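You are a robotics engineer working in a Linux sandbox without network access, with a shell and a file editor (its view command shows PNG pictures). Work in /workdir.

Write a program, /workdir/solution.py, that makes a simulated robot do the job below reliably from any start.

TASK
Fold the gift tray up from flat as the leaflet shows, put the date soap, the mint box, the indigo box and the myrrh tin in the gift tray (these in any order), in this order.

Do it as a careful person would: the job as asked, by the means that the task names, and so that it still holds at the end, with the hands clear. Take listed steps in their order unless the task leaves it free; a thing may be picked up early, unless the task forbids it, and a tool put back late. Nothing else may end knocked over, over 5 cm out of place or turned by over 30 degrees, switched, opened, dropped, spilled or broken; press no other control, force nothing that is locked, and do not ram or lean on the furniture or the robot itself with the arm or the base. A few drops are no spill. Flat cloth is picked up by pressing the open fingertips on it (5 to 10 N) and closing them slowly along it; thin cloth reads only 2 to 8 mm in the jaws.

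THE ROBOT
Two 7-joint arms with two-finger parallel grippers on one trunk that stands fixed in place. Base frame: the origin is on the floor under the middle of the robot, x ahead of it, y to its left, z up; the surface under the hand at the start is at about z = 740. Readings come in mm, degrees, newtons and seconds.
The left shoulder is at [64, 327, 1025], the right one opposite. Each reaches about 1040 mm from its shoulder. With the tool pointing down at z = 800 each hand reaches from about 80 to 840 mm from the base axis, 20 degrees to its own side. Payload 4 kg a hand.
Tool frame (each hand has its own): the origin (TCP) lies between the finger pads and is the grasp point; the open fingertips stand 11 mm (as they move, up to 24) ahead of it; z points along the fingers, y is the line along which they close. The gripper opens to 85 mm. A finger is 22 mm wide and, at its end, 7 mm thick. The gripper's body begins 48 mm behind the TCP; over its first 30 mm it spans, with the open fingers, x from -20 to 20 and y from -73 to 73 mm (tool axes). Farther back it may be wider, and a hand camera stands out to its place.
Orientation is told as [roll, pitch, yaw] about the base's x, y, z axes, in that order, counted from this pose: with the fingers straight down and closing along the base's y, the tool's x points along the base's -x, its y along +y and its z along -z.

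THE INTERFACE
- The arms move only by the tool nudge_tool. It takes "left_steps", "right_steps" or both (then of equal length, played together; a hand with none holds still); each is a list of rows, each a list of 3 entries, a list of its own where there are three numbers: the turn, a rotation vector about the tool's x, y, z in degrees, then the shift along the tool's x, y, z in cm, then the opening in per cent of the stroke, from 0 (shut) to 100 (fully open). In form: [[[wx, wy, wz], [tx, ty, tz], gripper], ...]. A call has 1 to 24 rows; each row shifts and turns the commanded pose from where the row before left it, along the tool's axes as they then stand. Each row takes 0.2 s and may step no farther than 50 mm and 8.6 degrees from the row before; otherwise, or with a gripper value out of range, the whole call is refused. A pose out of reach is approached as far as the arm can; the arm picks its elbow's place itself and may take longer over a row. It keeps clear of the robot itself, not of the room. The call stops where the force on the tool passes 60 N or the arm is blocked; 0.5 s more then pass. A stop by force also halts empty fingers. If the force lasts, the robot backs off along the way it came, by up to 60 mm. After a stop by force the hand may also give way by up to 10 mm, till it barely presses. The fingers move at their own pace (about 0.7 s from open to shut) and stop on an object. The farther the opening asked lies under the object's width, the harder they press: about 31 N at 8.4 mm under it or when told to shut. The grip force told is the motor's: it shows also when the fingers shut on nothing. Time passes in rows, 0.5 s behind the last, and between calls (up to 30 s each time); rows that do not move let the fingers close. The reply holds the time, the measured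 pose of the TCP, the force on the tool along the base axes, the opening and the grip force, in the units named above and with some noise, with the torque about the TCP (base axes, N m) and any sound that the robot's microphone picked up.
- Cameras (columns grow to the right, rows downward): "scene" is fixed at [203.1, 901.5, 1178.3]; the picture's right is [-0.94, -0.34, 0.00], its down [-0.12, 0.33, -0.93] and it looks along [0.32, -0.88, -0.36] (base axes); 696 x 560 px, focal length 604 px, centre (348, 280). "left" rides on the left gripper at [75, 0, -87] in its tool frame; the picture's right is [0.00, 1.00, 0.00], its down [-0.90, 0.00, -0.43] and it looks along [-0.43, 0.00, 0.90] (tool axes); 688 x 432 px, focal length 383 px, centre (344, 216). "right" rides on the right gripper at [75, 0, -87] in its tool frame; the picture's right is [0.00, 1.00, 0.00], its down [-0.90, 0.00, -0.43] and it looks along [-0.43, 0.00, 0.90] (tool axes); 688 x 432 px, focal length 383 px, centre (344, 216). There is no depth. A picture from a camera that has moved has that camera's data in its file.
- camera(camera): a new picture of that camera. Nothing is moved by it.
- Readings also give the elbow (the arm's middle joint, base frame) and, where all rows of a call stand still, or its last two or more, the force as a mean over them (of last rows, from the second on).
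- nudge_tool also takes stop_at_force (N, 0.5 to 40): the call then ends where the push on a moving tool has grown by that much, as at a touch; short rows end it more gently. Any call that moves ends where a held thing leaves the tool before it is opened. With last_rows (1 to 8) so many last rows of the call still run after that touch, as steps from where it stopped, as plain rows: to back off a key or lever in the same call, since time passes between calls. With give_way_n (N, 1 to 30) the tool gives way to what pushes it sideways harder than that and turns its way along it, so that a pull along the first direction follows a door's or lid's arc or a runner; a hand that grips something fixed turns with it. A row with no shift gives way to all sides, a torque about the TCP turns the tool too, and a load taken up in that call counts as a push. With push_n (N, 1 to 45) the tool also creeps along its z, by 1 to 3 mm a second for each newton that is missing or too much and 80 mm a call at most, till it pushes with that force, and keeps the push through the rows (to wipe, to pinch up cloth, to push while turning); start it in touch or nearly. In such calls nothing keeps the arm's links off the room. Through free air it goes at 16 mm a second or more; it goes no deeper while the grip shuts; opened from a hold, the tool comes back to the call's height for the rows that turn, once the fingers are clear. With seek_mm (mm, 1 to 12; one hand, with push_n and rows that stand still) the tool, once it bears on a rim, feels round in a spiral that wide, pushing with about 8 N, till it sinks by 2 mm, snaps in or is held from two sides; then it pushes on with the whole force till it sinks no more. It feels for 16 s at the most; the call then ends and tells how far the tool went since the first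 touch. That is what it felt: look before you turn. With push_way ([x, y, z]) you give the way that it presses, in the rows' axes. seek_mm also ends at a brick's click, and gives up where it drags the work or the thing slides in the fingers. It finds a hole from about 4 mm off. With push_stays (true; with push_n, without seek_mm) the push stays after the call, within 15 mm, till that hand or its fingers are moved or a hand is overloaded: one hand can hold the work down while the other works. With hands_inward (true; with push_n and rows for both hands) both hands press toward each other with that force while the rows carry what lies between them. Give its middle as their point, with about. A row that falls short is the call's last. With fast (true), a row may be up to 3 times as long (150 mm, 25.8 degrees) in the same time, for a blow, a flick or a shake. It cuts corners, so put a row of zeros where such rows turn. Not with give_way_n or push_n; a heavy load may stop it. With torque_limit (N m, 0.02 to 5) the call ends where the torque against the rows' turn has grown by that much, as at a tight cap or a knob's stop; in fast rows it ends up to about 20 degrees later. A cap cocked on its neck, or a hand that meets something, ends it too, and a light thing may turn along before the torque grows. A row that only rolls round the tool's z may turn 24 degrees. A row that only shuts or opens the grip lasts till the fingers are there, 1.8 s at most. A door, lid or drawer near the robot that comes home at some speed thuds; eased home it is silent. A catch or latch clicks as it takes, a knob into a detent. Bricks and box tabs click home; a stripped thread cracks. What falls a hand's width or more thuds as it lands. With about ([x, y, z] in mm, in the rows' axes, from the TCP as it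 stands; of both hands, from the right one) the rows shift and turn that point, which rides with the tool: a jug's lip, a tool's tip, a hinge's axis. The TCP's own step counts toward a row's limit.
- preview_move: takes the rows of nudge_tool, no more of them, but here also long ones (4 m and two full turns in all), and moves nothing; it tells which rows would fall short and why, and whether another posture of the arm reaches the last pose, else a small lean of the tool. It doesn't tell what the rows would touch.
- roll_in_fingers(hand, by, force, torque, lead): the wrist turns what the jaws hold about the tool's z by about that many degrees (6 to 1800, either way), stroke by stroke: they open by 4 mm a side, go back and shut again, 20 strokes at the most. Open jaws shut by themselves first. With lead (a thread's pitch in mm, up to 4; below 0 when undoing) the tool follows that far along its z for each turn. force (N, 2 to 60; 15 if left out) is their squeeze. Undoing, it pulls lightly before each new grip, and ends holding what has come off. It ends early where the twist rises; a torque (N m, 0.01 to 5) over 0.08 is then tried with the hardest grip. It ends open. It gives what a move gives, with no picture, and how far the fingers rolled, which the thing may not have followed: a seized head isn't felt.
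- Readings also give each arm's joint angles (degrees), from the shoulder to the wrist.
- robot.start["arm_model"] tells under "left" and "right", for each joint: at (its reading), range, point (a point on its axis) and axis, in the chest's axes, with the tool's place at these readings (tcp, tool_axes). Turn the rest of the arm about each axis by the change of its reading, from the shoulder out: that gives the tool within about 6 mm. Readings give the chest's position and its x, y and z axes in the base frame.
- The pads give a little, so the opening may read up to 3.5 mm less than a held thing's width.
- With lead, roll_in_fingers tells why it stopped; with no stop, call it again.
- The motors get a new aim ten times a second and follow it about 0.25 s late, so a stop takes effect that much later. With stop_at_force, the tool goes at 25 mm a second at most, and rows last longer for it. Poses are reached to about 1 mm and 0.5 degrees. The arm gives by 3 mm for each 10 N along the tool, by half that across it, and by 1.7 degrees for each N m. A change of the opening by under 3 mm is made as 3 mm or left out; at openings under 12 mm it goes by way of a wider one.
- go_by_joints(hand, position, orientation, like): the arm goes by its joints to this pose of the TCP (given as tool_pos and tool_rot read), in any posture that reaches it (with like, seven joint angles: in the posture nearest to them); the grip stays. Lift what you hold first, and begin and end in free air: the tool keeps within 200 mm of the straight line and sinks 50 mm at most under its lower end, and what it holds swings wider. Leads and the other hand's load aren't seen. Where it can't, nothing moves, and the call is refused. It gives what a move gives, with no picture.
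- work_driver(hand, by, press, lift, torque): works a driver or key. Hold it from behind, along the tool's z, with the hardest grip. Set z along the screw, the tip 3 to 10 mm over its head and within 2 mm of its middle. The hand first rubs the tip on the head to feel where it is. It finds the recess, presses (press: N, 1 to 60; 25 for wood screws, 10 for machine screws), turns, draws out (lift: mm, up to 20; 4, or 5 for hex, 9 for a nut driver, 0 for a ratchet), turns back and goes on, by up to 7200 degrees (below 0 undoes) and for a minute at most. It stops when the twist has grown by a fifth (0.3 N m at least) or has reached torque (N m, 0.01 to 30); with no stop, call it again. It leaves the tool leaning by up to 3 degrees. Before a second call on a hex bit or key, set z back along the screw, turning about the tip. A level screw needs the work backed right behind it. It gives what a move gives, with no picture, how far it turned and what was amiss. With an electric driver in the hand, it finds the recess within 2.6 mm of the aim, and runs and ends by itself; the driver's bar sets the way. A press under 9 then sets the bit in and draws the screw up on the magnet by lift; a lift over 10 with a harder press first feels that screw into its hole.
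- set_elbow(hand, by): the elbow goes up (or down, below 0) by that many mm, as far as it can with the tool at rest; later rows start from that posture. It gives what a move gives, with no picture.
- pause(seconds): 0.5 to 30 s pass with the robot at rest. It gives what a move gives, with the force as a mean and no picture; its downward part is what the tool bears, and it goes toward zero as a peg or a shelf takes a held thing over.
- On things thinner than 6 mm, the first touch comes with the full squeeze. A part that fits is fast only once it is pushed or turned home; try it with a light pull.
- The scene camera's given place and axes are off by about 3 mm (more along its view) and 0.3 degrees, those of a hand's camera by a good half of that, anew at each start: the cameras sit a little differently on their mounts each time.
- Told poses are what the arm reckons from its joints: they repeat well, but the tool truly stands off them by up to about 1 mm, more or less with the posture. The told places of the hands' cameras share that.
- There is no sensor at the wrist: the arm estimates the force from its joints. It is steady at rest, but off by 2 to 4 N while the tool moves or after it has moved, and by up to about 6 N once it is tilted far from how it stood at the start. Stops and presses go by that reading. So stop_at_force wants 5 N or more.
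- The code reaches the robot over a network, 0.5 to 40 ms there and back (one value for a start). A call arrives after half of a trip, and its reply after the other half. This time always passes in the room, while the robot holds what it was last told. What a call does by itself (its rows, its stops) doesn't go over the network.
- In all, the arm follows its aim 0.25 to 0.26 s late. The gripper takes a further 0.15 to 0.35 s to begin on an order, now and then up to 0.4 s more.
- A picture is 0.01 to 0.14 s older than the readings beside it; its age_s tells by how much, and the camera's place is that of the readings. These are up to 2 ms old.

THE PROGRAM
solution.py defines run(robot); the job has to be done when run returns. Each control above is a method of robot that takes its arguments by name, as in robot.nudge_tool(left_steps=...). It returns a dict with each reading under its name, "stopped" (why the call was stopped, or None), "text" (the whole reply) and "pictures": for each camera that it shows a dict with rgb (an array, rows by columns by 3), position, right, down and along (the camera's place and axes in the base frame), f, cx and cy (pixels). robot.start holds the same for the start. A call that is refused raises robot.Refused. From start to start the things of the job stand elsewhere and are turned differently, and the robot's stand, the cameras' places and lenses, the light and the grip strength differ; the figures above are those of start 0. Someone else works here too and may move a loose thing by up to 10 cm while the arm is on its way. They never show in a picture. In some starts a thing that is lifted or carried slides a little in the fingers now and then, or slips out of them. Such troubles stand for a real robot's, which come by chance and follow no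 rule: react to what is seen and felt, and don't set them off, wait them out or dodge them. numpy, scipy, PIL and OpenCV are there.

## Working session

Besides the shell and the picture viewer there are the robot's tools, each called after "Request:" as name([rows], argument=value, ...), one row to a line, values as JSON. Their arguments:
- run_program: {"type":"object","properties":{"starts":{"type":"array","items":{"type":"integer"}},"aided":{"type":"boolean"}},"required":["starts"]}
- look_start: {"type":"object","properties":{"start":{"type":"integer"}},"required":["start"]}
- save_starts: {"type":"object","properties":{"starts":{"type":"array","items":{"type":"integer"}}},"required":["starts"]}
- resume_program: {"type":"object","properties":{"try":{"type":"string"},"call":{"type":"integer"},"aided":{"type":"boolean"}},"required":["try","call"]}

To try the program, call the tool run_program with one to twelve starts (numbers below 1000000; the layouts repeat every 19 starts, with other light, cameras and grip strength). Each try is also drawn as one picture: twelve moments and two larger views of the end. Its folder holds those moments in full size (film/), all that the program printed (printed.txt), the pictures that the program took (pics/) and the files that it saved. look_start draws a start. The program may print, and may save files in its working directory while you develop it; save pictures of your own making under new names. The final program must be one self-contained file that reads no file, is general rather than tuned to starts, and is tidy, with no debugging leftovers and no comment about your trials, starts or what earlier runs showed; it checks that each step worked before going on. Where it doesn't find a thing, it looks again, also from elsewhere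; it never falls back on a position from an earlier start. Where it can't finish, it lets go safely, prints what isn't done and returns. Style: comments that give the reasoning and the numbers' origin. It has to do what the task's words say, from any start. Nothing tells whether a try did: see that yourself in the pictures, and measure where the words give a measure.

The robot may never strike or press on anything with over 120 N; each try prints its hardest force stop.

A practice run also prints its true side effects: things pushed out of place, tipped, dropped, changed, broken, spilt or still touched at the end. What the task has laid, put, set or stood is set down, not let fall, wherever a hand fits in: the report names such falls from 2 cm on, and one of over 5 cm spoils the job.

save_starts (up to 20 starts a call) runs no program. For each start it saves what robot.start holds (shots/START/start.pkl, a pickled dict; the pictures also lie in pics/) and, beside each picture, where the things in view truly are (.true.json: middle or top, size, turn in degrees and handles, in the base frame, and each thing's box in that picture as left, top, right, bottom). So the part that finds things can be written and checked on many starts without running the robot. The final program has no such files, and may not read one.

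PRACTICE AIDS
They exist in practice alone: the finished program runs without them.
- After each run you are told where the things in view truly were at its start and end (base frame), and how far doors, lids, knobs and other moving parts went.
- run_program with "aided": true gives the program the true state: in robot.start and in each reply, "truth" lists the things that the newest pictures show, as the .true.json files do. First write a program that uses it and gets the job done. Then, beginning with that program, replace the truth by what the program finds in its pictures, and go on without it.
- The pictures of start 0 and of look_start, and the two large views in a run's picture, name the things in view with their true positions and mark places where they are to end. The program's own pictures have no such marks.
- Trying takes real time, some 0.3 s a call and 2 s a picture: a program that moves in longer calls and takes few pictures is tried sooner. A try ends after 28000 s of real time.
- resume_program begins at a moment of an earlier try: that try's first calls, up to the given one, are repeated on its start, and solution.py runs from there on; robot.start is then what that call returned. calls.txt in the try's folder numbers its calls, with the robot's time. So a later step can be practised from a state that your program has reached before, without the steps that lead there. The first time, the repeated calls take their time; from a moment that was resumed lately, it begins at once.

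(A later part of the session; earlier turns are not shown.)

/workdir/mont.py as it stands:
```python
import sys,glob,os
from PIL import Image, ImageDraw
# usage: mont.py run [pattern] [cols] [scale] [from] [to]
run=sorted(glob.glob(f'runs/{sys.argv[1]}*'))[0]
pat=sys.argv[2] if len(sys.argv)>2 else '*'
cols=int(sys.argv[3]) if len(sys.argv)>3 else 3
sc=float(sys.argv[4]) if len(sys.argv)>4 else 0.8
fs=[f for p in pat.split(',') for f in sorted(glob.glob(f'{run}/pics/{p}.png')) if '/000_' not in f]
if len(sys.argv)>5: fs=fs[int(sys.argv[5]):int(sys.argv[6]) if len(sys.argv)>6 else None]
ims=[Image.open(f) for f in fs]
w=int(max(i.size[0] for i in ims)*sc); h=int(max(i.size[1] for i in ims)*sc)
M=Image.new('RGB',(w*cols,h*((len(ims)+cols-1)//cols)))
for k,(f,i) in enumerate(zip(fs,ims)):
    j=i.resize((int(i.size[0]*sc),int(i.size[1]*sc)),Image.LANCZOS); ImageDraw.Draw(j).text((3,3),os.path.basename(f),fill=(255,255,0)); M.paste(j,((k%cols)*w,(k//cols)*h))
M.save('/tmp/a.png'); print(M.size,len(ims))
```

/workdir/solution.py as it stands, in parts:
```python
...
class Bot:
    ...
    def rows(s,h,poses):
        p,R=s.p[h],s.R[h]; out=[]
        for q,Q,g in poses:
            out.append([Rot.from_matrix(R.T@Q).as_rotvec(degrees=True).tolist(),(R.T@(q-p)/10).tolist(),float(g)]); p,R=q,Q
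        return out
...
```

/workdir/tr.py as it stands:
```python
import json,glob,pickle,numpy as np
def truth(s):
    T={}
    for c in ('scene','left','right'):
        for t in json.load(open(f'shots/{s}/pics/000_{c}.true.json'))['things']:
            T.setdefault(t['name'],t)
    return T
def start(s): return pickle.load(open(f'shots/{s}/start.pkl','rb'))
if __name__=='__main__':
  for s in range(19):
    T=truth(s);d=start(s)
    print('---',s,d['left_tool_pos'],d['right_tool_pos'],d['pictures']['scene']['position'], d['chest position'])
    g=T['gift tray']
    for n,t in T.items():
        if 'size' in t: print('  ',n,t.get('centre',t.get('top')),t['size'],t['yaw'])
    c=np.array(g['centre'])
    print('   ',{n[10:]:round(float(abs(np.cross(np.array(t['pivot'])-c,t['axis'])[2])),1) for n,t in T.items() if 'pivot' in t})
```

```bash
cd /workdir; python - <<'EOF'
import tr, numpy as np
np.set_printoptions(suppress=True,precision=1,linewidth=200)
for s in range(19):
    st=tr.start(s)
    print(s,np.array(st['left_tool_pos']).round(),np.array(st['left_joint angles']).round(),np.array(st['left_elbow']),'|',np.array(st['right_tool_pos']).round(),np.array(st['right_joint angles']).round(),np.array(st['right_elbow']))
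st=tr.start(1); print(st['arm_model']['left']); print(st['arm_model']['right']); print([k for k in st])
EOF
```

```text
0 [ 448.  307. 1074.] [129. -43.  78.  91.  42.  98. 131.] [ 246.  543. 1336.] | [ 525. -138. 1027.] [  1.  32. -37.  73.  19.  81. 143.] [ 281.  -332.  1383.2]
1 [ 493.  228. 1007.] [-22.  30. -56.  87.  26.  76. 144.] [ 251.  414. 1390.] | [ 522. -149. 1031.] [ -0.  31. -38.  74.  19.  81. 144.] [ 275.9 -338.  1385.9]
2 [505. 200. 993.] [-15.  33. -52.  85.  26.  75. 141.] [ 272.8  396.  1382.2] | [ 469. -274. 1031.] [-39.  38. -83.  90.  38.  86. 135.] [ 249.9 -498.9 1359.9]
3 [ 448.  105. 1039.] [  8.  23. -33.  83.  13.  78. 138.] [ 221.9  314.1 1413. ] | [ 483. -339. 1013.] [-47.  48. -92.  90.  48.  92. 135.] [ 263.8 -564.1 1309. ]
4 [ 439.  138. 1074.] [  1.  20. -37.  82.  12.  83. 142.] [ 198.1  333.9 1422. ] | [ 522. -268. 1007.] [-30.  40. -69.  83.  37.  82. 141.] [ 283.  -469.9 1353. ]
5 [ 433.  157. 1060.] [ -7.  19. -44.  86.  13.  80. 142.] [ 193.  354. 1423.] | [ 484. -248. 1038.] [-32.  36. -76.  86.  35.  85. 136.] [ 259.9 -469.  1368. ]
6 [459.  28. 976.] [ 26.  30. -17.  80.   9.  71. 135.] [ 251.9  241.  1388. ] | [ 462. -342. 1037.] [-50.  35. -82.  91.  35.  85. 146.] [ 204.  -519.9 1371. ]
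7 [ 507.  197. 1001.] [-11.  30. -43.  84.  21.  74. 145.] [ 259.9  375.  1392.2] | [ 427. -170. 1076.] [-14.  19. -51.  86.  15.  83. 142.] [ 187.  -368.2 1423.9]
8 [ 506.  198. 1016.] [-10.  28. -42.  82.  19.  76. 147.] [ 252.   370.  1397.1] | [ 470. -274. 1048.] [-39.  35. -80.  88.  35.  86. 138.] [ 239.  -488.  1372.2]
9 [ 414.  352. 1081.] [114. -36.  77.  95.  35.  94. 142.] [ 169.9  549.1 1367.1] | [458. -41. 978.] [ 25.  29. -18.  82.   9.  70. 136.] [ 247.9 -248.9 1392.9]
10 [ 427.  170. 1062.] [ -8.  17. -42.  88.  12.  79. 145.] [ 178.   353.1 1428.2] | [ 478. -260. 1042.] [-35.  36. -78.  86.  35.  86. 137.] [ 250.1 -478.  1370.1]
11 [ 434.  151. 1079.] [  4.  17. -30.  83.   8.  82. 147.] [ 177.   329.  1429.1] | [ 491. -233. 1046.] [-25.  31. -63.  82.  27.  83. 143.] [ 245.9 -427.1 1390.1]
12 [ 501.  210. 1036.] [-10.  26. -40.  81.  17.  79. 150.] [ 236.2  369.  1405. ] | [ 489. -236.  979.] [-20.  29. -49.  92.  23.  70. 146.] [ 246. -405. 1395.]
13 [ 467.  277. 1035.] [-40.  44. -92.  90.  44.  92. 129.] [ 275.   525.1 1329. ] | [ 502. -207.  989.] [-14.  31. -48.  87.  23.  73. 144.] [ 262.9 -390.  1389.1]
14 [ 539.   71. 1072.] [ 19.  35. -20.  56.  12.  92. 144.] [ 286.8  259.  1372. ] | [ 510. -418. 1081.] [  28.   29.   67.   77.  -26.   91. -145.] [ 250.  -240.  1389.1]
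15 [510. 187. 998.] [ -9.  30. -42.  83.  21.  74. 145.] [ 266.   368.  1389.9] | [ 507. -196. 1007.] [-12.  30. -46.  83.  22.  76. 144.] [ 263.  -379.9 1390. ]
16 [456.  56. 989.] [ 22.  28. -19.  83.   9.  71. 138.] [ 241.   262.1 1399.1] | [ 571. -373.  998.] [  26.   38.   58.   77.  -31.   82. -150.] [ 299.  -222.  1353.9]
17 [ 511.  286. 1043.] [-32.  34. -66.  80.  31.  85. 147.] [ 250.   461.  1376.9] | [ 506. -199.  977.] [-14.  33. -50.  87.  26.  72. 141.] [ 276.  -392.  1381.1]
18 [568. 308. 979.] [-26.  40. -53.  77.  32.  78. 153.] [ 296.   453.1 1350.9] | [ 507. -194.  989.] [-12.  32. -48.  85.  24.  74. 142.] [ 272. -385. 1384.]
{'at': [-21.54, 30.44, -55.49, 87.07, 25.51, 75.95, 143.53], 'range': [[-175.0, 175.0], [-126.0, 126.0], [-175.0, 175.0], [2.0, 145.0], [-175.0, 175.0], [-117.0, 117.0], [-175.0, 175.0]], 'point': [[60.0, 330.0, -128.4], [58.0, 335.0, 0.0], [154.8, 380.1, 181.4], [251.1, 414.2, 365.4], [410.8, 288.9, 317.5], [493.3, 227.6, 291.8], [493.2, 227.5, 124.4]], 'axis': [[0.0, 0.0, -1.0], [-0.3671, 0.9302, 0.0], [0.4712, 0.186, 0.8622], [0.4529, 0.7877, -0.4175], [0.7799, -0.577, -0.2425], [0.5948, 0.8039, 0.0004], [0.0005, 0.0002, -1.0]], 'slides': [False, False, False, False, False, False, False], 'tcp': [493.3, 227.5, -17.7], 'tool_axes': [[-1.0, 0.0006, -0.0005], [0.0006, 1.0, 0.0002], [0.0005, 0.0002, -1.0]]}
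{'at': [-0.31, 31.44, -38.1, 73.5, 19.08, 81.41, 143.61], 'range': [[-175.0, 175.0], [-126.0, 126.0], [-175.0, 175.0], [2.0, 145.0], [-175.0, 175.0], [-117.0, 117.0], [-175.0, 175.0]], 'point': [[60.0, -330.0, -128.4], [60.0, -335.4, 0.0], [169.7, -342.3, 179.5], [276.1, -337.9, 361.0], [438.4, -210.4, 331.6], [522.6, -148.1, 315.6], [522.3, -148.3, 148.1]], 'axis': [[0.0, 0.0, 1.0], [0.0054, 1.0, 0.0], [-0.5216, 0.0028, -0.8532], [-0.5223, 0.7897, 0.3219], [-0.795, -0.5874, 0.1511], [-0.5944, 0.8042, -0.0014], [0.0007, 0.0022, 1.0]], 'slides': [False, False, False, False, False, False, False], 'tcp': [522.3, -148.6, 6.1], 'tool_axes': [[-1.0, -0.0014, 0.0007], [-0.0014, 1.0, -0.0022], [-0.0007, -0.0022, -1.0]]}
['stopped', 'text', 'time_s', 'left_tool_pos', 'left_tool_rot', 'left_contact_force', 'left_ft_torque', 'left_opening', 'left_grip_force', 'left_joint angles', 'left_elbow', 'right_tool_pos', 'right_tool_rot', 'right_contact_force', 'right_ft_torque', 'right_opening', 'right_grip_force', 'right_joint angles', 'right_elbow', 'chest position', 'chest axes', 'pictures', 'arm_model']
```

```bash
cd /workdir; cat > lib0.py <<'EOF'
import numpy as np, json
from scipy.spatial.transform import Rotation as Rot
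from PIL import Image
np.set_printoptions(suppress=True,precision=1,linewidth=200)
R0=np.diag([-1.,1.,-1.])
X,Y,Z=np.eye(3)
HANDS=('left','right')
LIKE=[-10,30,-45,83,21,76,144]
def rot_from_rpy(rpy): return Rot.from_euler('xyz',rpy,degrees=True).as_matrix()@R0
def rpy_from_rot(R): return Rot.from_matrix(R@R0.T).as_euler('xyz',degrees=True)
def unit(v): v=np.asarray(v,float); return v/np.linalg.norm(v)
def rotv(ax,deg): return Rot.from_rotvec(unit(ax)*np.radians(deg)).as_matrix()
def sin(t): return np.sin(np.radians(t))
def cos(t): return np.cos(np.radians(t))
class Hit(Exception): pass
def tip_ahead(w): return 24.2-(57-np.sqrt(57**2-(w/2-6)**2))
def between(a,b,step,turn):
    w=Rot.from_matrix(a[1].T@b[1]).as_rotvec()
    n=int(max(1,np.ceil(np.linalg.norm(b[0]-a[0])/step),np.ceil(np.degrees(np.linalg.norm(w))/turn)))
    return [(a[0]+(b[0]-a[0])*k/n,a[1]@Rot.from_rotvec(w*k/n).as_matrix(),b[2]) for k in range(1,n+1)]
class Bot:
    def __init__(s,robot):
        s.r=robot; s.last=robot.start; s.aim={h:(None,None,min(85,s.last[h+'_opening'])) for h in HANDS}; s.carry=False; s.heard=[]
        for h in HANDS: s.sync(h)
    def sync(s,h,w=None):
        s.aim[h]=(np.array(s.last[h+'_tool_pos'],float),rot_from_rpy(s.last[h+'_tool_rot']),s.aim[h][2] if w is None else w)
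    def note(s,r):
        s.last=r
        t=[l for l in r['text'].split('\n') if not l.startswith(('left','right','chest','time','stop'))]
        if t: print('   TEXT',t)
        return r
    def move(s,h,way,step=45,turn=8,**kw):
        todo=[]; at=s.aim[h]
        for q in way: todo+=between(at,q,step,turn); at=q
        while todo:
            part,todo=todo[:24],todo[24:]; rows=[]; p,R,_=s.aim[h]
            for q,Q,w in part:
                rows.append([Rot.from_matrix(R.T@Q).as_rotvec(degrees=True).tolist(),(R.T@(q-p)/10).tolist(),float(min(100,w/0.85))]); p,R=q,Q
            why=s.note(s.r.nudge_tool(**{h+'_steps':rows},**kw))['stopped']; s.aim[h]=part[-1]
            if why or 'push_n' in kw: s.sync(h)
            if why and 'left the tool' in why and not s.carry:
                k=int(why.split('row ')[1].split()[0].strip(':;,'))
                return s.move(h,part[k-1:]+todo,step,turn,**kw)
            if why:
                if 'as was asked' not in why: print('STOP',why[:160])
                return why
    def free(s,h,q,**kw):
        s.sync(h); why=s.move(h,[q],**kw); d=np.linalg.norm(q[0]-s.last[h+'_tool_pos']); s.sync(h)
        if d>14 and not why: print('SHORT',h,round(d,1),s.last[h+'_joint angles'])
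        return why
    def guarded(s,h,way,F=20,step=10,turn=5):
        if s.move(h,way,step,turn,stop_at_force=F): raise Hit()
    def grip(s,h,w): s.move(h,[s.aim[h][:2]+(w,)])
    def lift(s,h,z,step=45):
        s.sync(h); p,R,w=s.aim[h]; s.free(h,(np.array([p[0],p[1],740+z]),R,w),step=step)
    def joints(s,h,q,like=LIKE):
        s.note(s.r.go_by_joints(hand=h,position=q[0].tolist(),orientation=rpy_from_rot(q[1]).tolist(),like=like)); s.sync(h)
    def wait(s,t): s.note(s.r.pause(seconds=t))
    def snap(s,cam):
        r=s.r.camera(camera=cam); s.last['truth']=r.get('truth'); return r['pictures'][cam]
class Tray:
    def __init__(s,c,yaw):
        s.c=np.array([c[0],c[1],740.]); s.yaw=yaw; s.M=rotv(Z,yaw)
    def P(s,a,b,z): return s.c+s.M@np.array([a,b,z],float)
    def inv(s,p): return s.M.T@(np.array(p,float)-s.c)
    def pose(T,tip,R=R0,w=0,off=(0,0)):
        Q=T.M@R
        return (T.P(*tip)-Q@np.array([off[0],off[1],tip_ahead(w)]),Q,w)
def tray_truth(tr):
    g={t['name']:t for t in tr}['gift tray']; return Tray(g['centre'],g['yaw']%180-90)
def ang(b,tag='',cam=None):
    if cam: b.snap(cam)
    T={t['name']:t for t in b.last.get('truth') or []}
    o=' '.join(f"{''.join(w[0] for w in n.split()[2:])}={t['now']:.0f}" for n,t in sorted(T.items()) if 'now' in t and abs(t['now'])>3.5)
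    g=T.get('gift tray',{})
    print(tag,'|',o,'|',*np.array(g.get('centre',[0,0])[:2],int),g.get('yaw'),'| F',*[np.round(b.last[h+'_contact_force']).astype(int) for h in HANDS])
def see(b):
    b.snap('scene'); return tray_truth(b.last['truth'])
def above(q,dz): return (q[0]+[0,0,dz],q[1],q[2])
def arc(f,t0,t1,d=6): return [f(t) for t in np.linspace(t0,t1,int(abs(t1-t0)/d)+2)]
EOF
cat > lib1.py <<'EOF'
def down(b,h,q,dz=90,F=12):
    b.free(h,above(q,dz)); b.guarded(h,[q],F,step=20)
def hold(b,h,T,a,bb,R=R0,F=25,top=100,w=85):
    b.free(h,T.pose((a,bb,top),R,w)); b.free(h,T.pose((a,bb,12),R,w))
    b.move(h,[T.pose((a,bb,-5),R,w)],step=5,stop_at_force=6)
    b.move(h,[b.aim[h]]*4,push_n=F,push_stays=True,push_way=(b.aim[h][1].T@-Z).tolist())
def drag(b,h,T,G,a=0,bb=0):
    hold(b,h,T,a,bb,F=15); q=G.pose((a,bb,0),R0,85); q[0][2]=b.aim[h][0][2]
    b.move(h,[q],step=12,turn=3,push_n=15); ang(b,'dragged'); b.lift(h,110)
def wallpose(T,side,bb,th,lean,L=51,ca=None,out=0,s=15,r=42):
    ca=66*side if ca is None else ca
    R=rotv(Y,side*np.interp(th,[100,140],[lean,0]))@R0
    e=np.array([side*cos(th),0,sin(th)]); n=np.array([side*sin(th),0,-cos(th)]); c=np.array([ca,bb,1.])
    tip=c+L*e+n+R[:,2]*s if th<90-lean else c+min(r,L-s+(th-90+lean)/5)*e+n
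    tip=tip+[side*out,0,0]
    if side>0 and th<90: tip[2]=max(tip[2],2+22*sin(lean))
    return T.pose(tip,R,0,(11*side,0))
def earpose(T,side,end,ph,r=38,z=24):
    e=np.array([-side*sin(ph),end*cos(ph),0]); n=np.array([side*cos(ph),end*sin(ph),0])
    half=11*abs(n[0])+7.5*abs(n[1])
    return T.pose(np.array([side*66.,end*103.,z])+r*e+n*(1+half),rotv(X,-end*np.interp(ph,[60,120],[0,10]))@R0,0)
def endpose(T,end,uz,tilt,w,t):
    return T.pose((0,end*(105.7-uz[0]),uz[1]),rotv(X,-end*tilt)@R0,w,(0,-end*(w/2+t)))
def chain(t1,b1,ga,r,o=1):
    d=lambda t: np.array([-cos(t),sin(t)])
    return np.array([0,1.])+52.3*d(t1)+4.7*d(t1+b1)+r*d(ga)+o*d(ga-90)
def tiltpose(T,end,th,w=0,z=18,u=45):
    Rt=rotv(X,-end*th); c=np.array([0,end*105.7,0.])
    return T.pose(c+Rt@(np.array([66.,end*(105.7-u),z])-c),Rt@rotv(Z,end*90)@R0,w)
def fold_wall(b,h,T,side,t0,top=157,bb=-55):
    f=lambda th,out=0: wallpose(T,side,bb,th,20 if side<0 else 12,out=out)
    down(b,h,f(t0,12),100); b.move(h,[f(t0)],step=6)
    b.move(h,arc(f,t0,top)); b.wait(8); ang(b,'wall top','scene')
    b.move(h,arc(f,top,65,8)); b.lift(h,120); ang(b,'wall rest','scene')
def fold_ears(b,h,T,end):
    for side in (-1,1):
        f=lambda ph: earpose(T,side,end,ph)
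        down(b,h,f(-58),90)
        b.move(h,arc(f,-58,150,10)); b.wait(5)
        b.move(h,arc(f,150,55,10)); b.lift(h,110); ang(b,'ear','scene')
def start_end(b,h,T,end,top=52):
    down(b,h,tiltpose(T,end,0,38),75); b.grip(h,0)
    f=lambda th: tiltpose(T,end,th)
    b.move(h,arc(f,0,top,5)); b.wait(2); b.move(h,arc(f,top,0,5)); b.grip(h,38); b.lift(h,110); ang(b,'started','scene')
def prebend(b,h,o,T,end,t0=22):
    def fork(th,tilt,w,s,du=0): return endpose(T,end,chain(th,0,th,48.3)+s*np.array([sin(tilt),-cos(tilt)])+[du,0],tilt,w,-w)
    pinched=lambda t1,be: endpose(T,end,chain(t1,min(be/2,12),t1+be,20,0),90-t1-be,0,0)
    down(b,h,fork(t0,30,34,20,-42),70)
    b.guarded(h,[fork(t0,30,34,20),fork(35,25,34,22),fork(50,20,34,24),fork(65,12,30,26),fork(78,6,20,28),fork(88,2,10,28)]); b.grip(h,0)
    b.guarded(h,[pinched(88,0),pinched(70,20),pinched(52,38),pinched(35,55)]); ang(b,f"pinched {b.last[h+'_opening']}")
    b.lift(o,150); b.free(o,T.pose((0,-end*280,200),R0,85))
    b.guarded(h,[pinched(30,75),pinched(25,95),pinched(22,110),pinched(22,120)]); b.wait(6); ang(b,f"bent {b.last[h+'_joint angles']}",h)
    b.guarded(h,[pinched(25,95),pinched(30,75),pinched(32,60)]); b.grip(h,30); b.lift(h,160); ang(b,'prebent',h)
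def roll(b,h,T,end):
    def B(t1,ga,tilt,w,r=38,du=0,b1=8):
        return endpose(T,end,chain(t1,b1,ga,r)+[du,0],tilt,w,7 if ga-90+tilt<90 else 0)
    down(b,h,B(34,89,25,46,du=-20),70)
    b.guarded(h,[B(34,89,25,46),B(50,115,30,46),B(65,140,35,46),B(78,156,35,46),B(88,170,33,45)]); ang(b,'B88',h)
    for ga,tilt,w in ((185,22,43),(200,12,39),(215,4,33),(230,0,27),(245,0,19)):
        b.guarded(h,[B(90,ga,tilt,w)],25); ang(b,f'C{ga}',h)
    C=lambda z,tilt,w: endpose(T,end,(-1.5,z),tilt,w,-w)
    for w in (12,7):
        b.guarded(h,[C(18,0,w)],25); ang(b,f"w {w} {b.last[h+'_opening']} {b.last[h+'_grip_force']}")
    b.grip(h,0); ang(b,f"shut {b.last[h+'_opening']}",h)
    b.grip(h,25); ang(b,'open'); b.lift(h,120); ang(b,'off',h)
EOF
cat > exp.py <<'EOF'
def run(robot):
    b=Bot(robot); T=see(b); ang(b,'start')
    b.lift('left',200); b.joints('left',T.pose((0,200,250),R0,85)); print(b.last['left_joint angles'])
    b.sync('right',0); b.sync('left',85)
    hold(b,'left',T,30,45); fold_wall(b,'right',T,-1,60); b.lift('left',20); T=see(b)
    hold(b,'left',T,-25,45,top=20); fold_wall(b,'right',T,1,60); b.lift('left',20); T=see(b)
    hold(b,'left',T,0,45,top=20); fold_ears(b,'right',T,-1); b.lift('left',110); T=see(b)
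    b.free('left',T.pose((0,200,110),R0,0))
    hold(b,'right',T,0,-45); fold_ears(b,'left',T,1); b.lift('right',110); T=see(b)
    b.free('left',T.pose((0,250,150),R0,85))
    start_end(b,'right',T,-1); T=see(b); b.free('right',T.pose((0,-230,130),R0,34))
    hold(b,'left',T,0,45); prebend(b,'right','left',T,-1); T=see(b)
    b.free('right',T.pose((0,-200,150),R0,46))
    hold(b,'left',T,0,45); roll(b,'right',T,-1); b.lift('left',150); ang(b,'end','scene')
EOF
cat lib0.py lib1.py exp.py > solution.py
```

```text
(no output)
```

Request:
resume_program(try="017_start0", call=51, aided=true)

```text
start 0: the program ran to its end; ended at 348 s after 134 calls; force stops 0; side effects: none; picture: runs/029_start0/film.png
truly, at the start (base frame, mm): gift tray middle [586.0, 111.0, 741.0], turned -82.0 degrees; date soap middle [629.0, 391.0, 757.0], turned 117.0 degrees; gift tray inside top [590.0, 111.0, 742.0], turned -82.0 degrees; mint box middle [400.0, 361.0, 762.0], turned -174.0 degrees; indigo box middle [532.0, -167.0, 755.0], turned 102.0 degrees; myrrh tin middle [519.0, -281.0, 756.0], turned -143.0 degrees; gift tray right front ear middle [515.0, -33.0, 741.0], turned to 0.0 degrees (shut 90.0, open 0.0); gift tray right inner wall middle [612.0, -76.0, 741.0], turned to 0.0 degrees (shut 90.0, open 0.0); gift tray right wall top middle [608.0, -48.0, 741.0], turned to 0.0 degrees (shut 90.0, open 0.0); gift tray right outer wall middle [604.0, -20.0, 741.0], turned to 0.0 degrees (shut 90.0, open 0.0); gift tray left front ear middle [478.0, 230.0, 741.0], turned to 0.0 degrees (shut 90.0, open 0.0); gift tray left inner wall middle [560.0, 297.0, 741.0], turned to 0.0 degrees (shut 90.0, open 0.0); gift tray left wall top middle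 [564.0, 270.0, 741.0], turned to 0.0 degrees (shut 90.0, open 0.0); gift tray right back ear middle [694.0, -8.0, 741.0], turned to 0.0 degrees (shut 90.0, open 0.0); gift tray left outer wall middle [568.0, 241.0, 741.0], turned to 0.0 degrees (shut 90.0, open 0.0); gift tray front wall middle [495.0, 98.0, 741.0], turned to 0.0 degrees (shut 90.0, open 0.0)
truly, at the end (base frame, mm): gift tray middle [449.0, 93.0, 741.0], turned -85.0 degrees; date soap middle [629.0, 391.0, 757.0], turned 117.0 degrees; gift tray inside top [453.0, 94.0, 742.0], turned -85.0 degrees; mint box middle [400.0, 361.0, 762.0], turned -174.0 degrees; indigo box middle [532.0, -167.0, 755.0], turned 102.0 degrees; myrrh tin middle [519.0, -281.0, 756.0], turned -143.0 degrees; gift tray right inner wall middle [459.0, -24.0, 799.0], turned to 75.1 degrees (shut 90.0, open 0.0); gift tray right wall top middle [461.0, -45.0, 784.0], turned to 22.8 degrees (shut 90.0, open 0.0); gift tray right back ear middle [497.0, -10.0, 768.0], turned to 83.3 degrees (shut 90.0, open 0.0); gift tray right outer wall middle [459.0, -28.0, 761.0], turned to 51.5 degrees (shut 90.0, open 0.0); gift tray right front ear middle [419.0, -14.0, 768.0], turned to 88.3 degrees (shut 90.0, open 0.0); gift tray left front ear middle [402.0, 195.0, 768.0], turned to 85.8 degrees (shut 90.0, open 0.0); gift tray left back ear middle [480.0, 203.0, 768.0], turned to 83.8 degrees (shut 90.0, open 0.0); gift tray front wall middle [382.0, 88.0, 767.0], turned to 85.7 degrees (shut 90.0, open 0.0); gift tray back wall middle [518.0, 99.0, 767.0], turned to 84.1 degrees (shut 90.0, open 0.0); gift tray left outer wall middle [439.0, 225.0, 741.0], turned to 0.2 degrees (shut 90.0, open 0.0)
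truly, parts that move: gift tray right front ear turns from 90 (shut) to 0 (open) degrees: 0 at the start, -51.9 to 151.8 on the way, 88.3 at the end; gift tray right inner wall turns from 90 (shut) to 0 (open) degrees: 0 at the start, -1.8 to 134.5 on the way, 75.1 at the end; gift tray right wall top turns from 90 (shut) to 0 (open) degrees: 0 at the start, -0.1 to 52.1 on the way, 22.8 at the end; gift tray right outer wall turns from 90 (shut) to 0 (open) degrees: 0 at the start, 0 to 90.5 on the way, 51.5 at the end; gift tray left front ear turns from 90 (shut) to 0 (open) degrees: 0 at the start, -51.9 to 148.8 on the way, 85.8 at the end; gift tray left inner wall turns from 90 (shut) to 0 (open) degrees: 0 at the start, 0 to 0 on the way, -0 at the end; gift tray left wall top turns from 90 (shut) to 0 (open) degrees: 0 at the start, 0 to 0 on the way, -0 at the end; gift tray right back ear turns from 90 (shut) to 0 (open) degrees: 0 at the start, -27.7 to 140.9 on the way, 83.3 at the end
 | bw=77 fw=155 lfe=-52 rfe=-52 | 448 94 -86.0 | F [-5  4 25] [-4  0  6]
wall rest | bw=77 fw=92 lfe=-27 rfe=-27 | 448 94 -86.0 | F [-5  4 25] [-1 -2  0]
wall top | bw=150 fw=92 lbe=-28 lfe=-27 rbe=-28 rfe=-27 | 445 93 -86.0 | F [-5  3 24] [ 1 -1  9]
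wall rest | bw=89 fw=92 lbe=-13 lfe=-27 rbe=-13 rfe=-27 | 445 93 -86.0 | F [-4  2 24] [0 0 0]
ear | bw=89 fw=86 lbe=-13 lfe=-27 rfe=88 | 448 93 -85.0 | F [-3  3 25] [ 0 -1  1]
ear | bw=84 fw=86 lbe=-13 lfe=-27 rbe=81 rfe=88 | 448 93 -85.0 | F [-2  2 24] [0 0 0]
ear | bw=84 fw=86 lfe=86 rbe=81 rfe=88 | 449 94 -85.0 | F [ 1 -1 -1] [-5 -7 26]
ear | bw=84 fw=86 lbe=84 lfe=86 rbe=81 rfe=88 | 449 94 -85.0 | F [ 0  0 -3] [-4 -7 26]
SHORT right 15.0 [24.5, 49.2, -35.8, 81.5, 30.9, 59.2, 118.4]
started | bw=89 fw=86 lbe=84 rbe=82 rfe=87 row=18 | 449 94 -85.0 | F [ 0 -1  0] [-1  0  0]
pinched 2.1 | bw=84 fw=86 lbe=84 lfe=86 rbe=81 rfe=88 riw=41 row=34 rwt=15 | 450 94 -85.0 | F [-5  3 25] [2 1 4]
bent [50.0, 73.1, -14.1, 51.0, 41.6, 103.5, 117.6] | bw=84 fw=86 lbe=84 lfe=86 rbe=81 rfe=88 riw=108 row=22 rwt=12 | 449 92 -85.0 | F [0 0 0] [1 2 2]
prebent | bw=84 fw=86 lbe=84 rbe=81 rfe=88 riw=60 row=33 | 449 94 -85.0 | F [0 0 0] [0 0 0]
B88 | bw=83 fw=86 lbe=84 lfe=86 rbe=89 rfe=89 riw=77 row=86 rwt=5 | 449 93 -85.0 | F [-5  3 25] [-2 -2  1]
C185 | bw=83 fw=86 lbe=84 lfe=86 rbe=89 rfe=89 riw=88 row=88 rwt=7 | 449 93 -85.0 | F [-5  3 24] [-1 -3  0]
C200 | bw=83 fw=86 lbe=84 lfe=86 rbe=89 rfe=89 riw=101 row=88 rwt=9 | 449 93 -85.0 | F [-5  3 25] [1 1 2]
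C215 | bw=83 fw=86 lbe=84 lfe=86 rbe=90 rfe=90 riw=115 row=90 rwt=10 | 449 93 -85.0 | F [-5  3 24] [ 0 -1  3]
C230 | bw=83 fw=86 lbe=84 lfe=86 rbe=90 rfe=90 riw=128 row=89 rwt=11 | 449 93 -85.0 | F [-5  3 25] [-1  1  1]
C245 | bw=84 fw=86 lbe=84 lfe=86 rbe=90 rfe=90 riw=134 row=90 rwt=21 | 449 93 -85.0 | F [-5  3 25] [2 2 0]
w 12 11.1 0.7 | bw=84 fw=86 lbe=84 lfe=86 rbe=90 rfe=90 riw=130 row=90 rwt=40 | 449 93 -85.0 | F [-5  3 24] [2 2 2]
w 7 8.1 3.1 | bw=84 fw=86 lbe=84 lfe=86 rbe=90 rfe=90 riw=127 row=90 rwt=49 | 449 93 -85.0 | F [-5  3 25] [1 5 2]
shut 6.0 | bw=84 fw=86 lbe=84 lfe=86 rbe=90 rfe=90 riw=127 row=90 rwt=52 | 449 93 -85.0 | F [-5  3 25] [2 5 2]
open | bw=84 fw=86 lbe=84 lfe=86 rbe=90 rfe=90 riw=124 row=90 rwt=41 | 449 93 -85.0 | F [-5  3 24] [0 2 3]
off | bw=84 fw=86 lbe=84 lfe=86 rbe=83 rfe=88 riw=75 row=52 rwt=23 | 449 93 -85.0 | F [-5  3 24] [ 1 -2  0]
end | bw=84 fw=86 lbe=84 lfe=86 rbe=83 rfe=88 riw=75 row=52 rwt=23 | 449 93 -85.0 | F [ 0 -1 -1] [ 0 -2  0]
```

```bash
cd /workdir; grep -n -A14 pause runs/029*/calls.txt | tail -42 | head -24; cat > /tmp/p.py <<'EOF'
import re
s=open('lib1.py').read()
i=s.index('def prebend'); s=s[:i]+'''def prebend(b,h,T,end,t0=20):
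    def fork(th,tilt,w,s,du=0): return endpose(T,end,chain(th,0,th,48.3)+s*np.array([sin(tilt),-cos(tilt)])+[du,0],tilt,w,-w)
    pinched=lambda t1,be,w=0: endpose(T,end,chain(t1,be,t1+be,-5.7,0),90-t1-be,w,-w/2)
    down(b,h,fork(t0,30,34,20,-42),70)
    b.guarded(h,[fork(t0,30,34,20),fork(35,25,34,22),fork(50,20,34,24),fork(65,12,30,26),fork(78,6,24,28),fork(88,2,18,28)]); ang(b,'stood',h)
    b.guarded(h,[fork(89,0,18,40),fork(89,0,18,54),pinched(89,0,10)]); b.grip(h,0); ang(b,f"pinched {b.last[h+'_opening']}",h)
    for t1,be in ((75,15),(60,30),(45,45),(30,62),(18,80),(12,88)):
        b.guarded(h,[pinched(t1,be)],25); ang(b,f"P {t1} {be} {b.last[h+'_opening']}",'scene')
    b.wait(6); b.snap(h)
    b.guarded(h,[pinched(20,70),pinched(26,55)]); b.grip(h,26); ang(b,'open'); b.sync(h); p,R,w=b.aim[h]; b.free(h,(p-R[:,2]*70,R,w)); b.lift(h,160); ang(b,'prebent',h)
def roll(b,h,T,end):
    def B(t1,ga,tilt,w,r=38,du=0):
        return endpose(T,end,chain(t1,min(ga-t1-5,90),ga,r)+[du,0],tilt,w,7 if ga-90+tilt<90 else 0)
    down(b,h,B(26,75,30,46,du=-25),70)
    b.guarded(h,[B(26,75,30,46),B(42,100,30,46),B(55,122,32,46)]); ang(b,'B55',h)
    b.guarded(h,[B(66,140,35,46),B(78,156,35,47),B(88,170,33,47)]); ang(b,'B88',h)
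    for ga,tilt,w in ((185,22,46),(200,12,42),(215,4,37),(230,0,31),(245,0,23)):
        b.guarded(h,[B(90,ga,tilt,w)],25); ang(b,f'C{ga}',h)
    C=lambda z,tilt,w: endpose(T,end,(-1.5,z),tilt,w,-w)
    for w in (14,9):
        b.guarded(h,[C(14,0,w)],25); ang(b,f"w {w} {b.last[h+'_opening']} {b.last[h+'_grip_force']}")
    b.grip(h,0); ang(b,f"shut {b.last[h+'_opening']}",h)
    b.grip(h,25); ang(b,'open'); b.lift(h,120); ang(b,'off',h)
'''
open('lib1.py','w').write(s)
s=open('lib0.py').read()
s=s.replace("print(tag,'|',o,","print(f'[{b.n}]',tag,'|',o,").replace("s.heard=[]","s.heard=[]; s.n=N0").replace("        s.last=r\n","        s.last=r; s.n+=1\n").replace("r=s.r.camera(camera=cam);","r=s.r.camera(camera=cam); s.n+=1;").replace("HANDS=","N0=0\nHANDS=")
open('lib0.py','w').write(s)
EOF
python /tmp/p.py
```

```text
120:120 244.9 s pause
121-121 247.6 s nudge_tool
122-122 248.7 s nudge_tool
123-123 248.7 s camera
124-124 250.6 s nudge_tool
125-125 250.6 s camera
126-126 251.8 s nudge_tool
127-127 254.8 s nudge_tool
128-128 259.1 s nudge_tool
129-129 260.4 s nudge_tool
130-130 263.4 s nudge_tool
131:131 265.9 s pause
132-132 268.9 s nudge_tool
133-133 270.0 s nudge_tool
134-134 271.7 s nudge_tool
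135-135 271.7 s camera
136-136 271.7 s camera
137-137 274.6 s nudge_tool
138-138 276.3 s nudge_tool
139-139 277.2 s nudge_tool
140-140 278.6 s nudge_tool
141-141 279.9 s nudge_tool
142-142 281.2 s nudge_tool
143-143 285.3 s nudge_tool
```

```bash
cd /workdir; cat > exp.py <<'EOF'
N0=136
def run(robot):
    b=Bot(robot); T=see(b); ang(b,'start')
    b.free('right',T.pose((0,-230,130),R0,34))
    hold(b,'left',T,0,45); T=see(b); prebend(b,'right',T,-1); T=see(b)
    roll(b,'right',T,-1); b.lift('left',150); ang(b,'end','scene')
EOF
cat lib0.py lib1.py exp.py > solution.py
```

```text
(no output)
```

Request:
resume_program(try="029_start0", call=136, aided=true)

```text
start 0: the program ran to its end; ended at 338 s after 59 calls; force stops 0; side effects: none; picture: runs/030_start0/film.png
truly, at the start (base frame, mm): gift tray middle [586.0, 111.0, 741.0], turned -82.0 degrees; date soap middle [629.0, 391.0, 757.0], turned 117.0 degrees; gift tray inside top [590.0, 111.0, 742.0], turned -82.0 degrees; mint box middle [400.0, 361.0, 762.0], turned -174.0 degrees; indigo box middle [532.0, -167.0, 755.0], turned 102.0 degrees; myrrh tin middle [519.0, -281.0, 756.0], turned -143.0 degrees; gift tray right front ear middle [515.0, -33.0, 741.0], turned to 0.0 degrees (shut 90.0, open 0.0); gift tray right inner wall middle [612.0, -76.0, 741.0], turned to 0.0 degrees (shut 90.0, open 0.0); gift tray right wall top middle [608.0, -48.0, 741.0], turned to 0.0 degrees (shut 90.0, open 0.0); gift tray right outer wall middle [604.0, -20.0, 741.0], turned to 0.0 degrees (shut 90.0, open 0.0); gift tray left front ear middle [478.0, 230.0, 741.0], turned to 0.0 degrees (shut 90.0, open 0.0); gift tray left inner wall middle [560.0, 297.0, 741.0], turned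 to 0.0 degrees (shut 90.0, open 0.0); gift tray left wall top middle [564.0, 270.0, 741.0], turned to 0.0 degrees (shut 90.0, open 0.0); gift tray right back ear middle [694.0, -8.0, 741.0], turned to 0.0 degrees (shut 90.0, open 0.0); gift tray left outer wall middle [568.0, 241.0, 741.0], turned to 0.0 degrees (shut 90.0, open 0.0); gift tray front wall middle [495.0, 98.0, 741.0], turned to 0.0 degrees (shut 90.0, open 0.0)
truly, at the end (base frame, mm): gift tray middle [451.0, 93.0, 741.0], turned -85.0 degrees; date soap middle [629.0, 391.0, 757.0], turned 117.0 degrees; gift tray inside top [455.0, 93.0, 742.0], turned -85.0 degrees; mint box middle [400.0, 361.0, 762.0], turned -174.0 degrees; indigo box middle [532.0, -167.0, 755.0], turned 102.0 degrees; myrrh tin middle [519.0, -281.0, 756.0], turned -143.0 degrees; gift tray right inner wall middle [461.0, -20.0, 795.0], turned to 50.9 degrees (shut 90.0, open 0.0); gift tray right wall top middle [463.0, -45.0, 784.0], turned to 57.8 degrees (shut 90.0, open 0.0); gift tray right back ear middle [498.0, -9.0, 767.0], turned to 84.7 degrees (shut 90.0, open 0.0); gift tray right outer wall middle [461.0, -29.0, 761.0], turned to 50.5 degrees (shut 90.0, open 0.0); gift tray right front ear middle [421.0, -14.0, 767.0], turned to 88.2 degrees (shut 90.0, open 0.0); gift tray left front ear middle [403.0, 195.0, 767.0], turned to 86.1 degrees (shut 90.0, open 0.0); gift tray left back ear middle [480.0, 202.0, 767.0], turned to 84.0 degrees (shut 90.0, open 0.0); gift tray front wall middle [383.0, 87.0, 767.0], turned to 86.2 degrees (shut 90.0, open 0.0); gift tray back wall middle [518.0, 99.0, 767.0], turned to 86.1 degrees (shut 90.0, open 0.0); gift tray left outer wall middle [439.0, 224.0, 741.0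], turned to 0.3 degrees (shut 90.0, open 0.0)
truly, parts that move: gift tray right front ear turns from 90 (shut) to 0 (open) degrees: 0 at the start, 0 to 89.6 on the way, 88.2 at the end; gift tray right inner wall turns from 90 (shut) to 0 (open) degrees: 0 at the start, 0 to 93.8 on the way, 50.9 at the end; gift tray right wall top turns from 90 (shut) to 0 (open) degrees: 0 at the start, 0 to 100.9 on the way, 57.8 at the end; gift tray right outer wall turns from 90 (shut) to 0 (open) degrees: 0 at the start, 0 to 89.7 on the way, 50.5 at the end; gift tray left front ear turns from 90 (shut) to 0 (open) degrees: 0 at the start, -51.9 to 148.8 on the way, 86.1 at the end; gift tray left inner wall turns from 90 (shut) to 0 (open) degrees: 0 at the start, 0 to 0 on the way, -0 at the end; gift tray left wall top turns from 90 (shut) to 0 (open) degrees: 0 at the start, 0 to 0 on the way, -0 at the end; gift tray right back ear turns from 90 (shut) to 0 (open) degrees: 0 at the start, -27.7 to 140.9 on the way, 84.7 at the end
0 | F [-5  3 25] [ 0 -3  1]
[150] pinched 2.1 | bw=84 fw=86 lbe=84 lfe=86 rbe=89 rfe=89 row=88 | 449 94 -85.0 | F [-5  3 25] [ 0 -1  0]
[152] P 75 15 2.1 | bw=84 fw=86 lbe=84 lfe=86 rbe=88 rfe=88 row=75 | 449 94 -85.0 | F [-5  3 24] [0 1 2]
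[154] P 60 30 2.1 | bw=84 fw=86 lbe=84 lfe=86 rbe=85 rfe=88 row=60 | 450 93 -85.0 | F [-5  3 24] [-2  1  1]
[156] P 45 45 2.1 | bw=84 fw=86 lbe=84 lfe=86 rbe=82 rfe=88 riw=4 row=45 | 450 93 -85.0 | F [-6  4 25] [-2  2  0]
[158] P 30 62 2.1 | bw=84 fw=86 lbe=84 lfe=86 rbe=81 rfe=88 riw=4 row=31 | 450 93 -85.0 | F [-5  3 24] [-2  1  4]
[160] P 18 80 2.1 | bw=84 fw=86 lbe=84 lfe=86 rbe=81 rfe=88 riw=5 row=19 | 450 93 -85.0 | F [-5  3 24] [-3  1  5]
[162] P 12 88 2.1 | bw=84 fw=86 lbe=84 lfe=86 rbe=81 rfe=88 riw=5 row=13 | 450 93 -85.0 | F [-5  3 24] [-1  2  4]
[166] open | bw=84 fw=86 lbe=84 lfe=86 rbe=81 rfe=88 row=25 | 450 93 -85.0 | F [-5  3 24] [ 0 -1 -1]
[169] prebent | bw=84 fw=86 lbe=84 lfe=86 rbe=81 rwt=47 | 451 93 -85.0 | F [-5  3 24] [-2  0  1]
[174] B55 | bw=83 fw=86 lbe=84 lfe=86 rbe=84 rfe=88 row=57 rwt=58 | 451 93 -85.0 | F [-4  2 26] [-2 -2  1]
[176] B88 | bw=84 fw=86 lbe=84 lfe=86 rbe=91 rfe=90 riw=6 row=90 rwt=74 | 451 93 -85.0 | F [-4  3 25] [-1 -2  2]
[178] C185 | bw=85 fw=86 lbe=84 lfe=86 rbe=92 rfe=90 riw=9 row=90 rwt=88 | 451 93 -85.0 | F [-4  3 26] [ 1 -1  3]
[180] C200 | bw=86 fw=86 lbe=84 lfe=86 rbe=89 rfe=90 riw=11 row=88 rwt=100 | 451 93 -85.0 | F [-4  3 26] [-1 -1  2]
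[182] C215 | bw=86 fw=86 lbe=84 lfe=86 rbe=90 rfe=90 riw=23 row=89 rwt=101 | 451 93 -85.0 | F [-4  2 26] [0 0 5]
[184] C230 | bw=86 fw=86 lbe=84 lfe=86 rbe=90 rfe=90 riw=39 row=89 rwt=100 | 451 93 -85.0 | F [-4  3 26] [-1  1  3]
[186] C245 | bw=86 fw=86 lbe=84 lfe=86 rbe=90 rfe=90 riw=55 row=89 rwt=100 | 451 93 -85.0 | F [-4  2 26] [0 2 2]
[187] w 14 17.1 9.0 | bw=86 fw=86 lbe=84 lfe=86 rbe=90 rfe=90 riw=64 row=89 rwt=99 | 451 93 -85.0 | F [-4  2 26] [-1  5  6]
[188] w 9 14.7 19.9 | bw=86 fw=86 lbe=84 lfe=86 rbe=90 rfe=90 riw=78 row=89 rwt=89 | 451 93 -85.0 | F [-4  2 26] [-3  8  6]
[190] shut 14.7 | bw=86 fw=86 lbe=84 lfe=86 rbe=90 rfe=90 riw=78 row=89 rwt=89 | 451 93 -85.0 | F [-4  2 26] [-3  8  6]
[191] open | bw=86 fw=86 lbe=84 lfe=86 rbe=90 rfe=90 riw=94 row=89 rwt=78 | 451 93 -85.0 | F [-4  2 25] [0 0 1]
[193] off | bw=86 fw=86 lbe=84 lfe=86 rbe=90 rfe=90 riw=94 row=89 rwt=78 | 451 93 -85.0 | F [-4  2 25] [-1  1  1]
[195] end | bw=86 fw=86 lbe=84 lfe=86 rbe=85 rfe=88 riw=51 row=50 rwt=58 | 451 93 -85.0 | F [0 0 0] [-1  0  1]
```

```bash
cd /workdir; python mont.py 030 '*right' 3 0.9 8; cat > exp.py <<'EOF'
N0=191
def run(robot):
    b=Bot(robot); T=see(b); ang(b,'start'); h='right'; end=-1
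    C=lambda z,tilt,w: endpose(T,end,(-1.5,z),tilt,w,-w)
    for w in (18,14,11,8):
        b.move(h,[C(16,0,w)]); ang(b,f"w {w} {b.last[h+'_opening']} {b.last[h+'_grip_force']}"); print(b.last['text'][-200:] if w==8 else '')
    b.grip(h,0); ang(b,f"shut {b.last[h+'_opening']}",h); print({k:v for k,v in b.last.items() if not k.startswith(('left','right','truth','pictures','text'))})
    b.grip(h,25); ang(b,'open'); b.lift(h,120); ang(b,'off',h); b.lift('left',150); b.wait(5); ang(b,'end','scene')
EOF
cat lib0.py lib1.py exp.py > solution.py
```

```text
(1857, 776) 5
```

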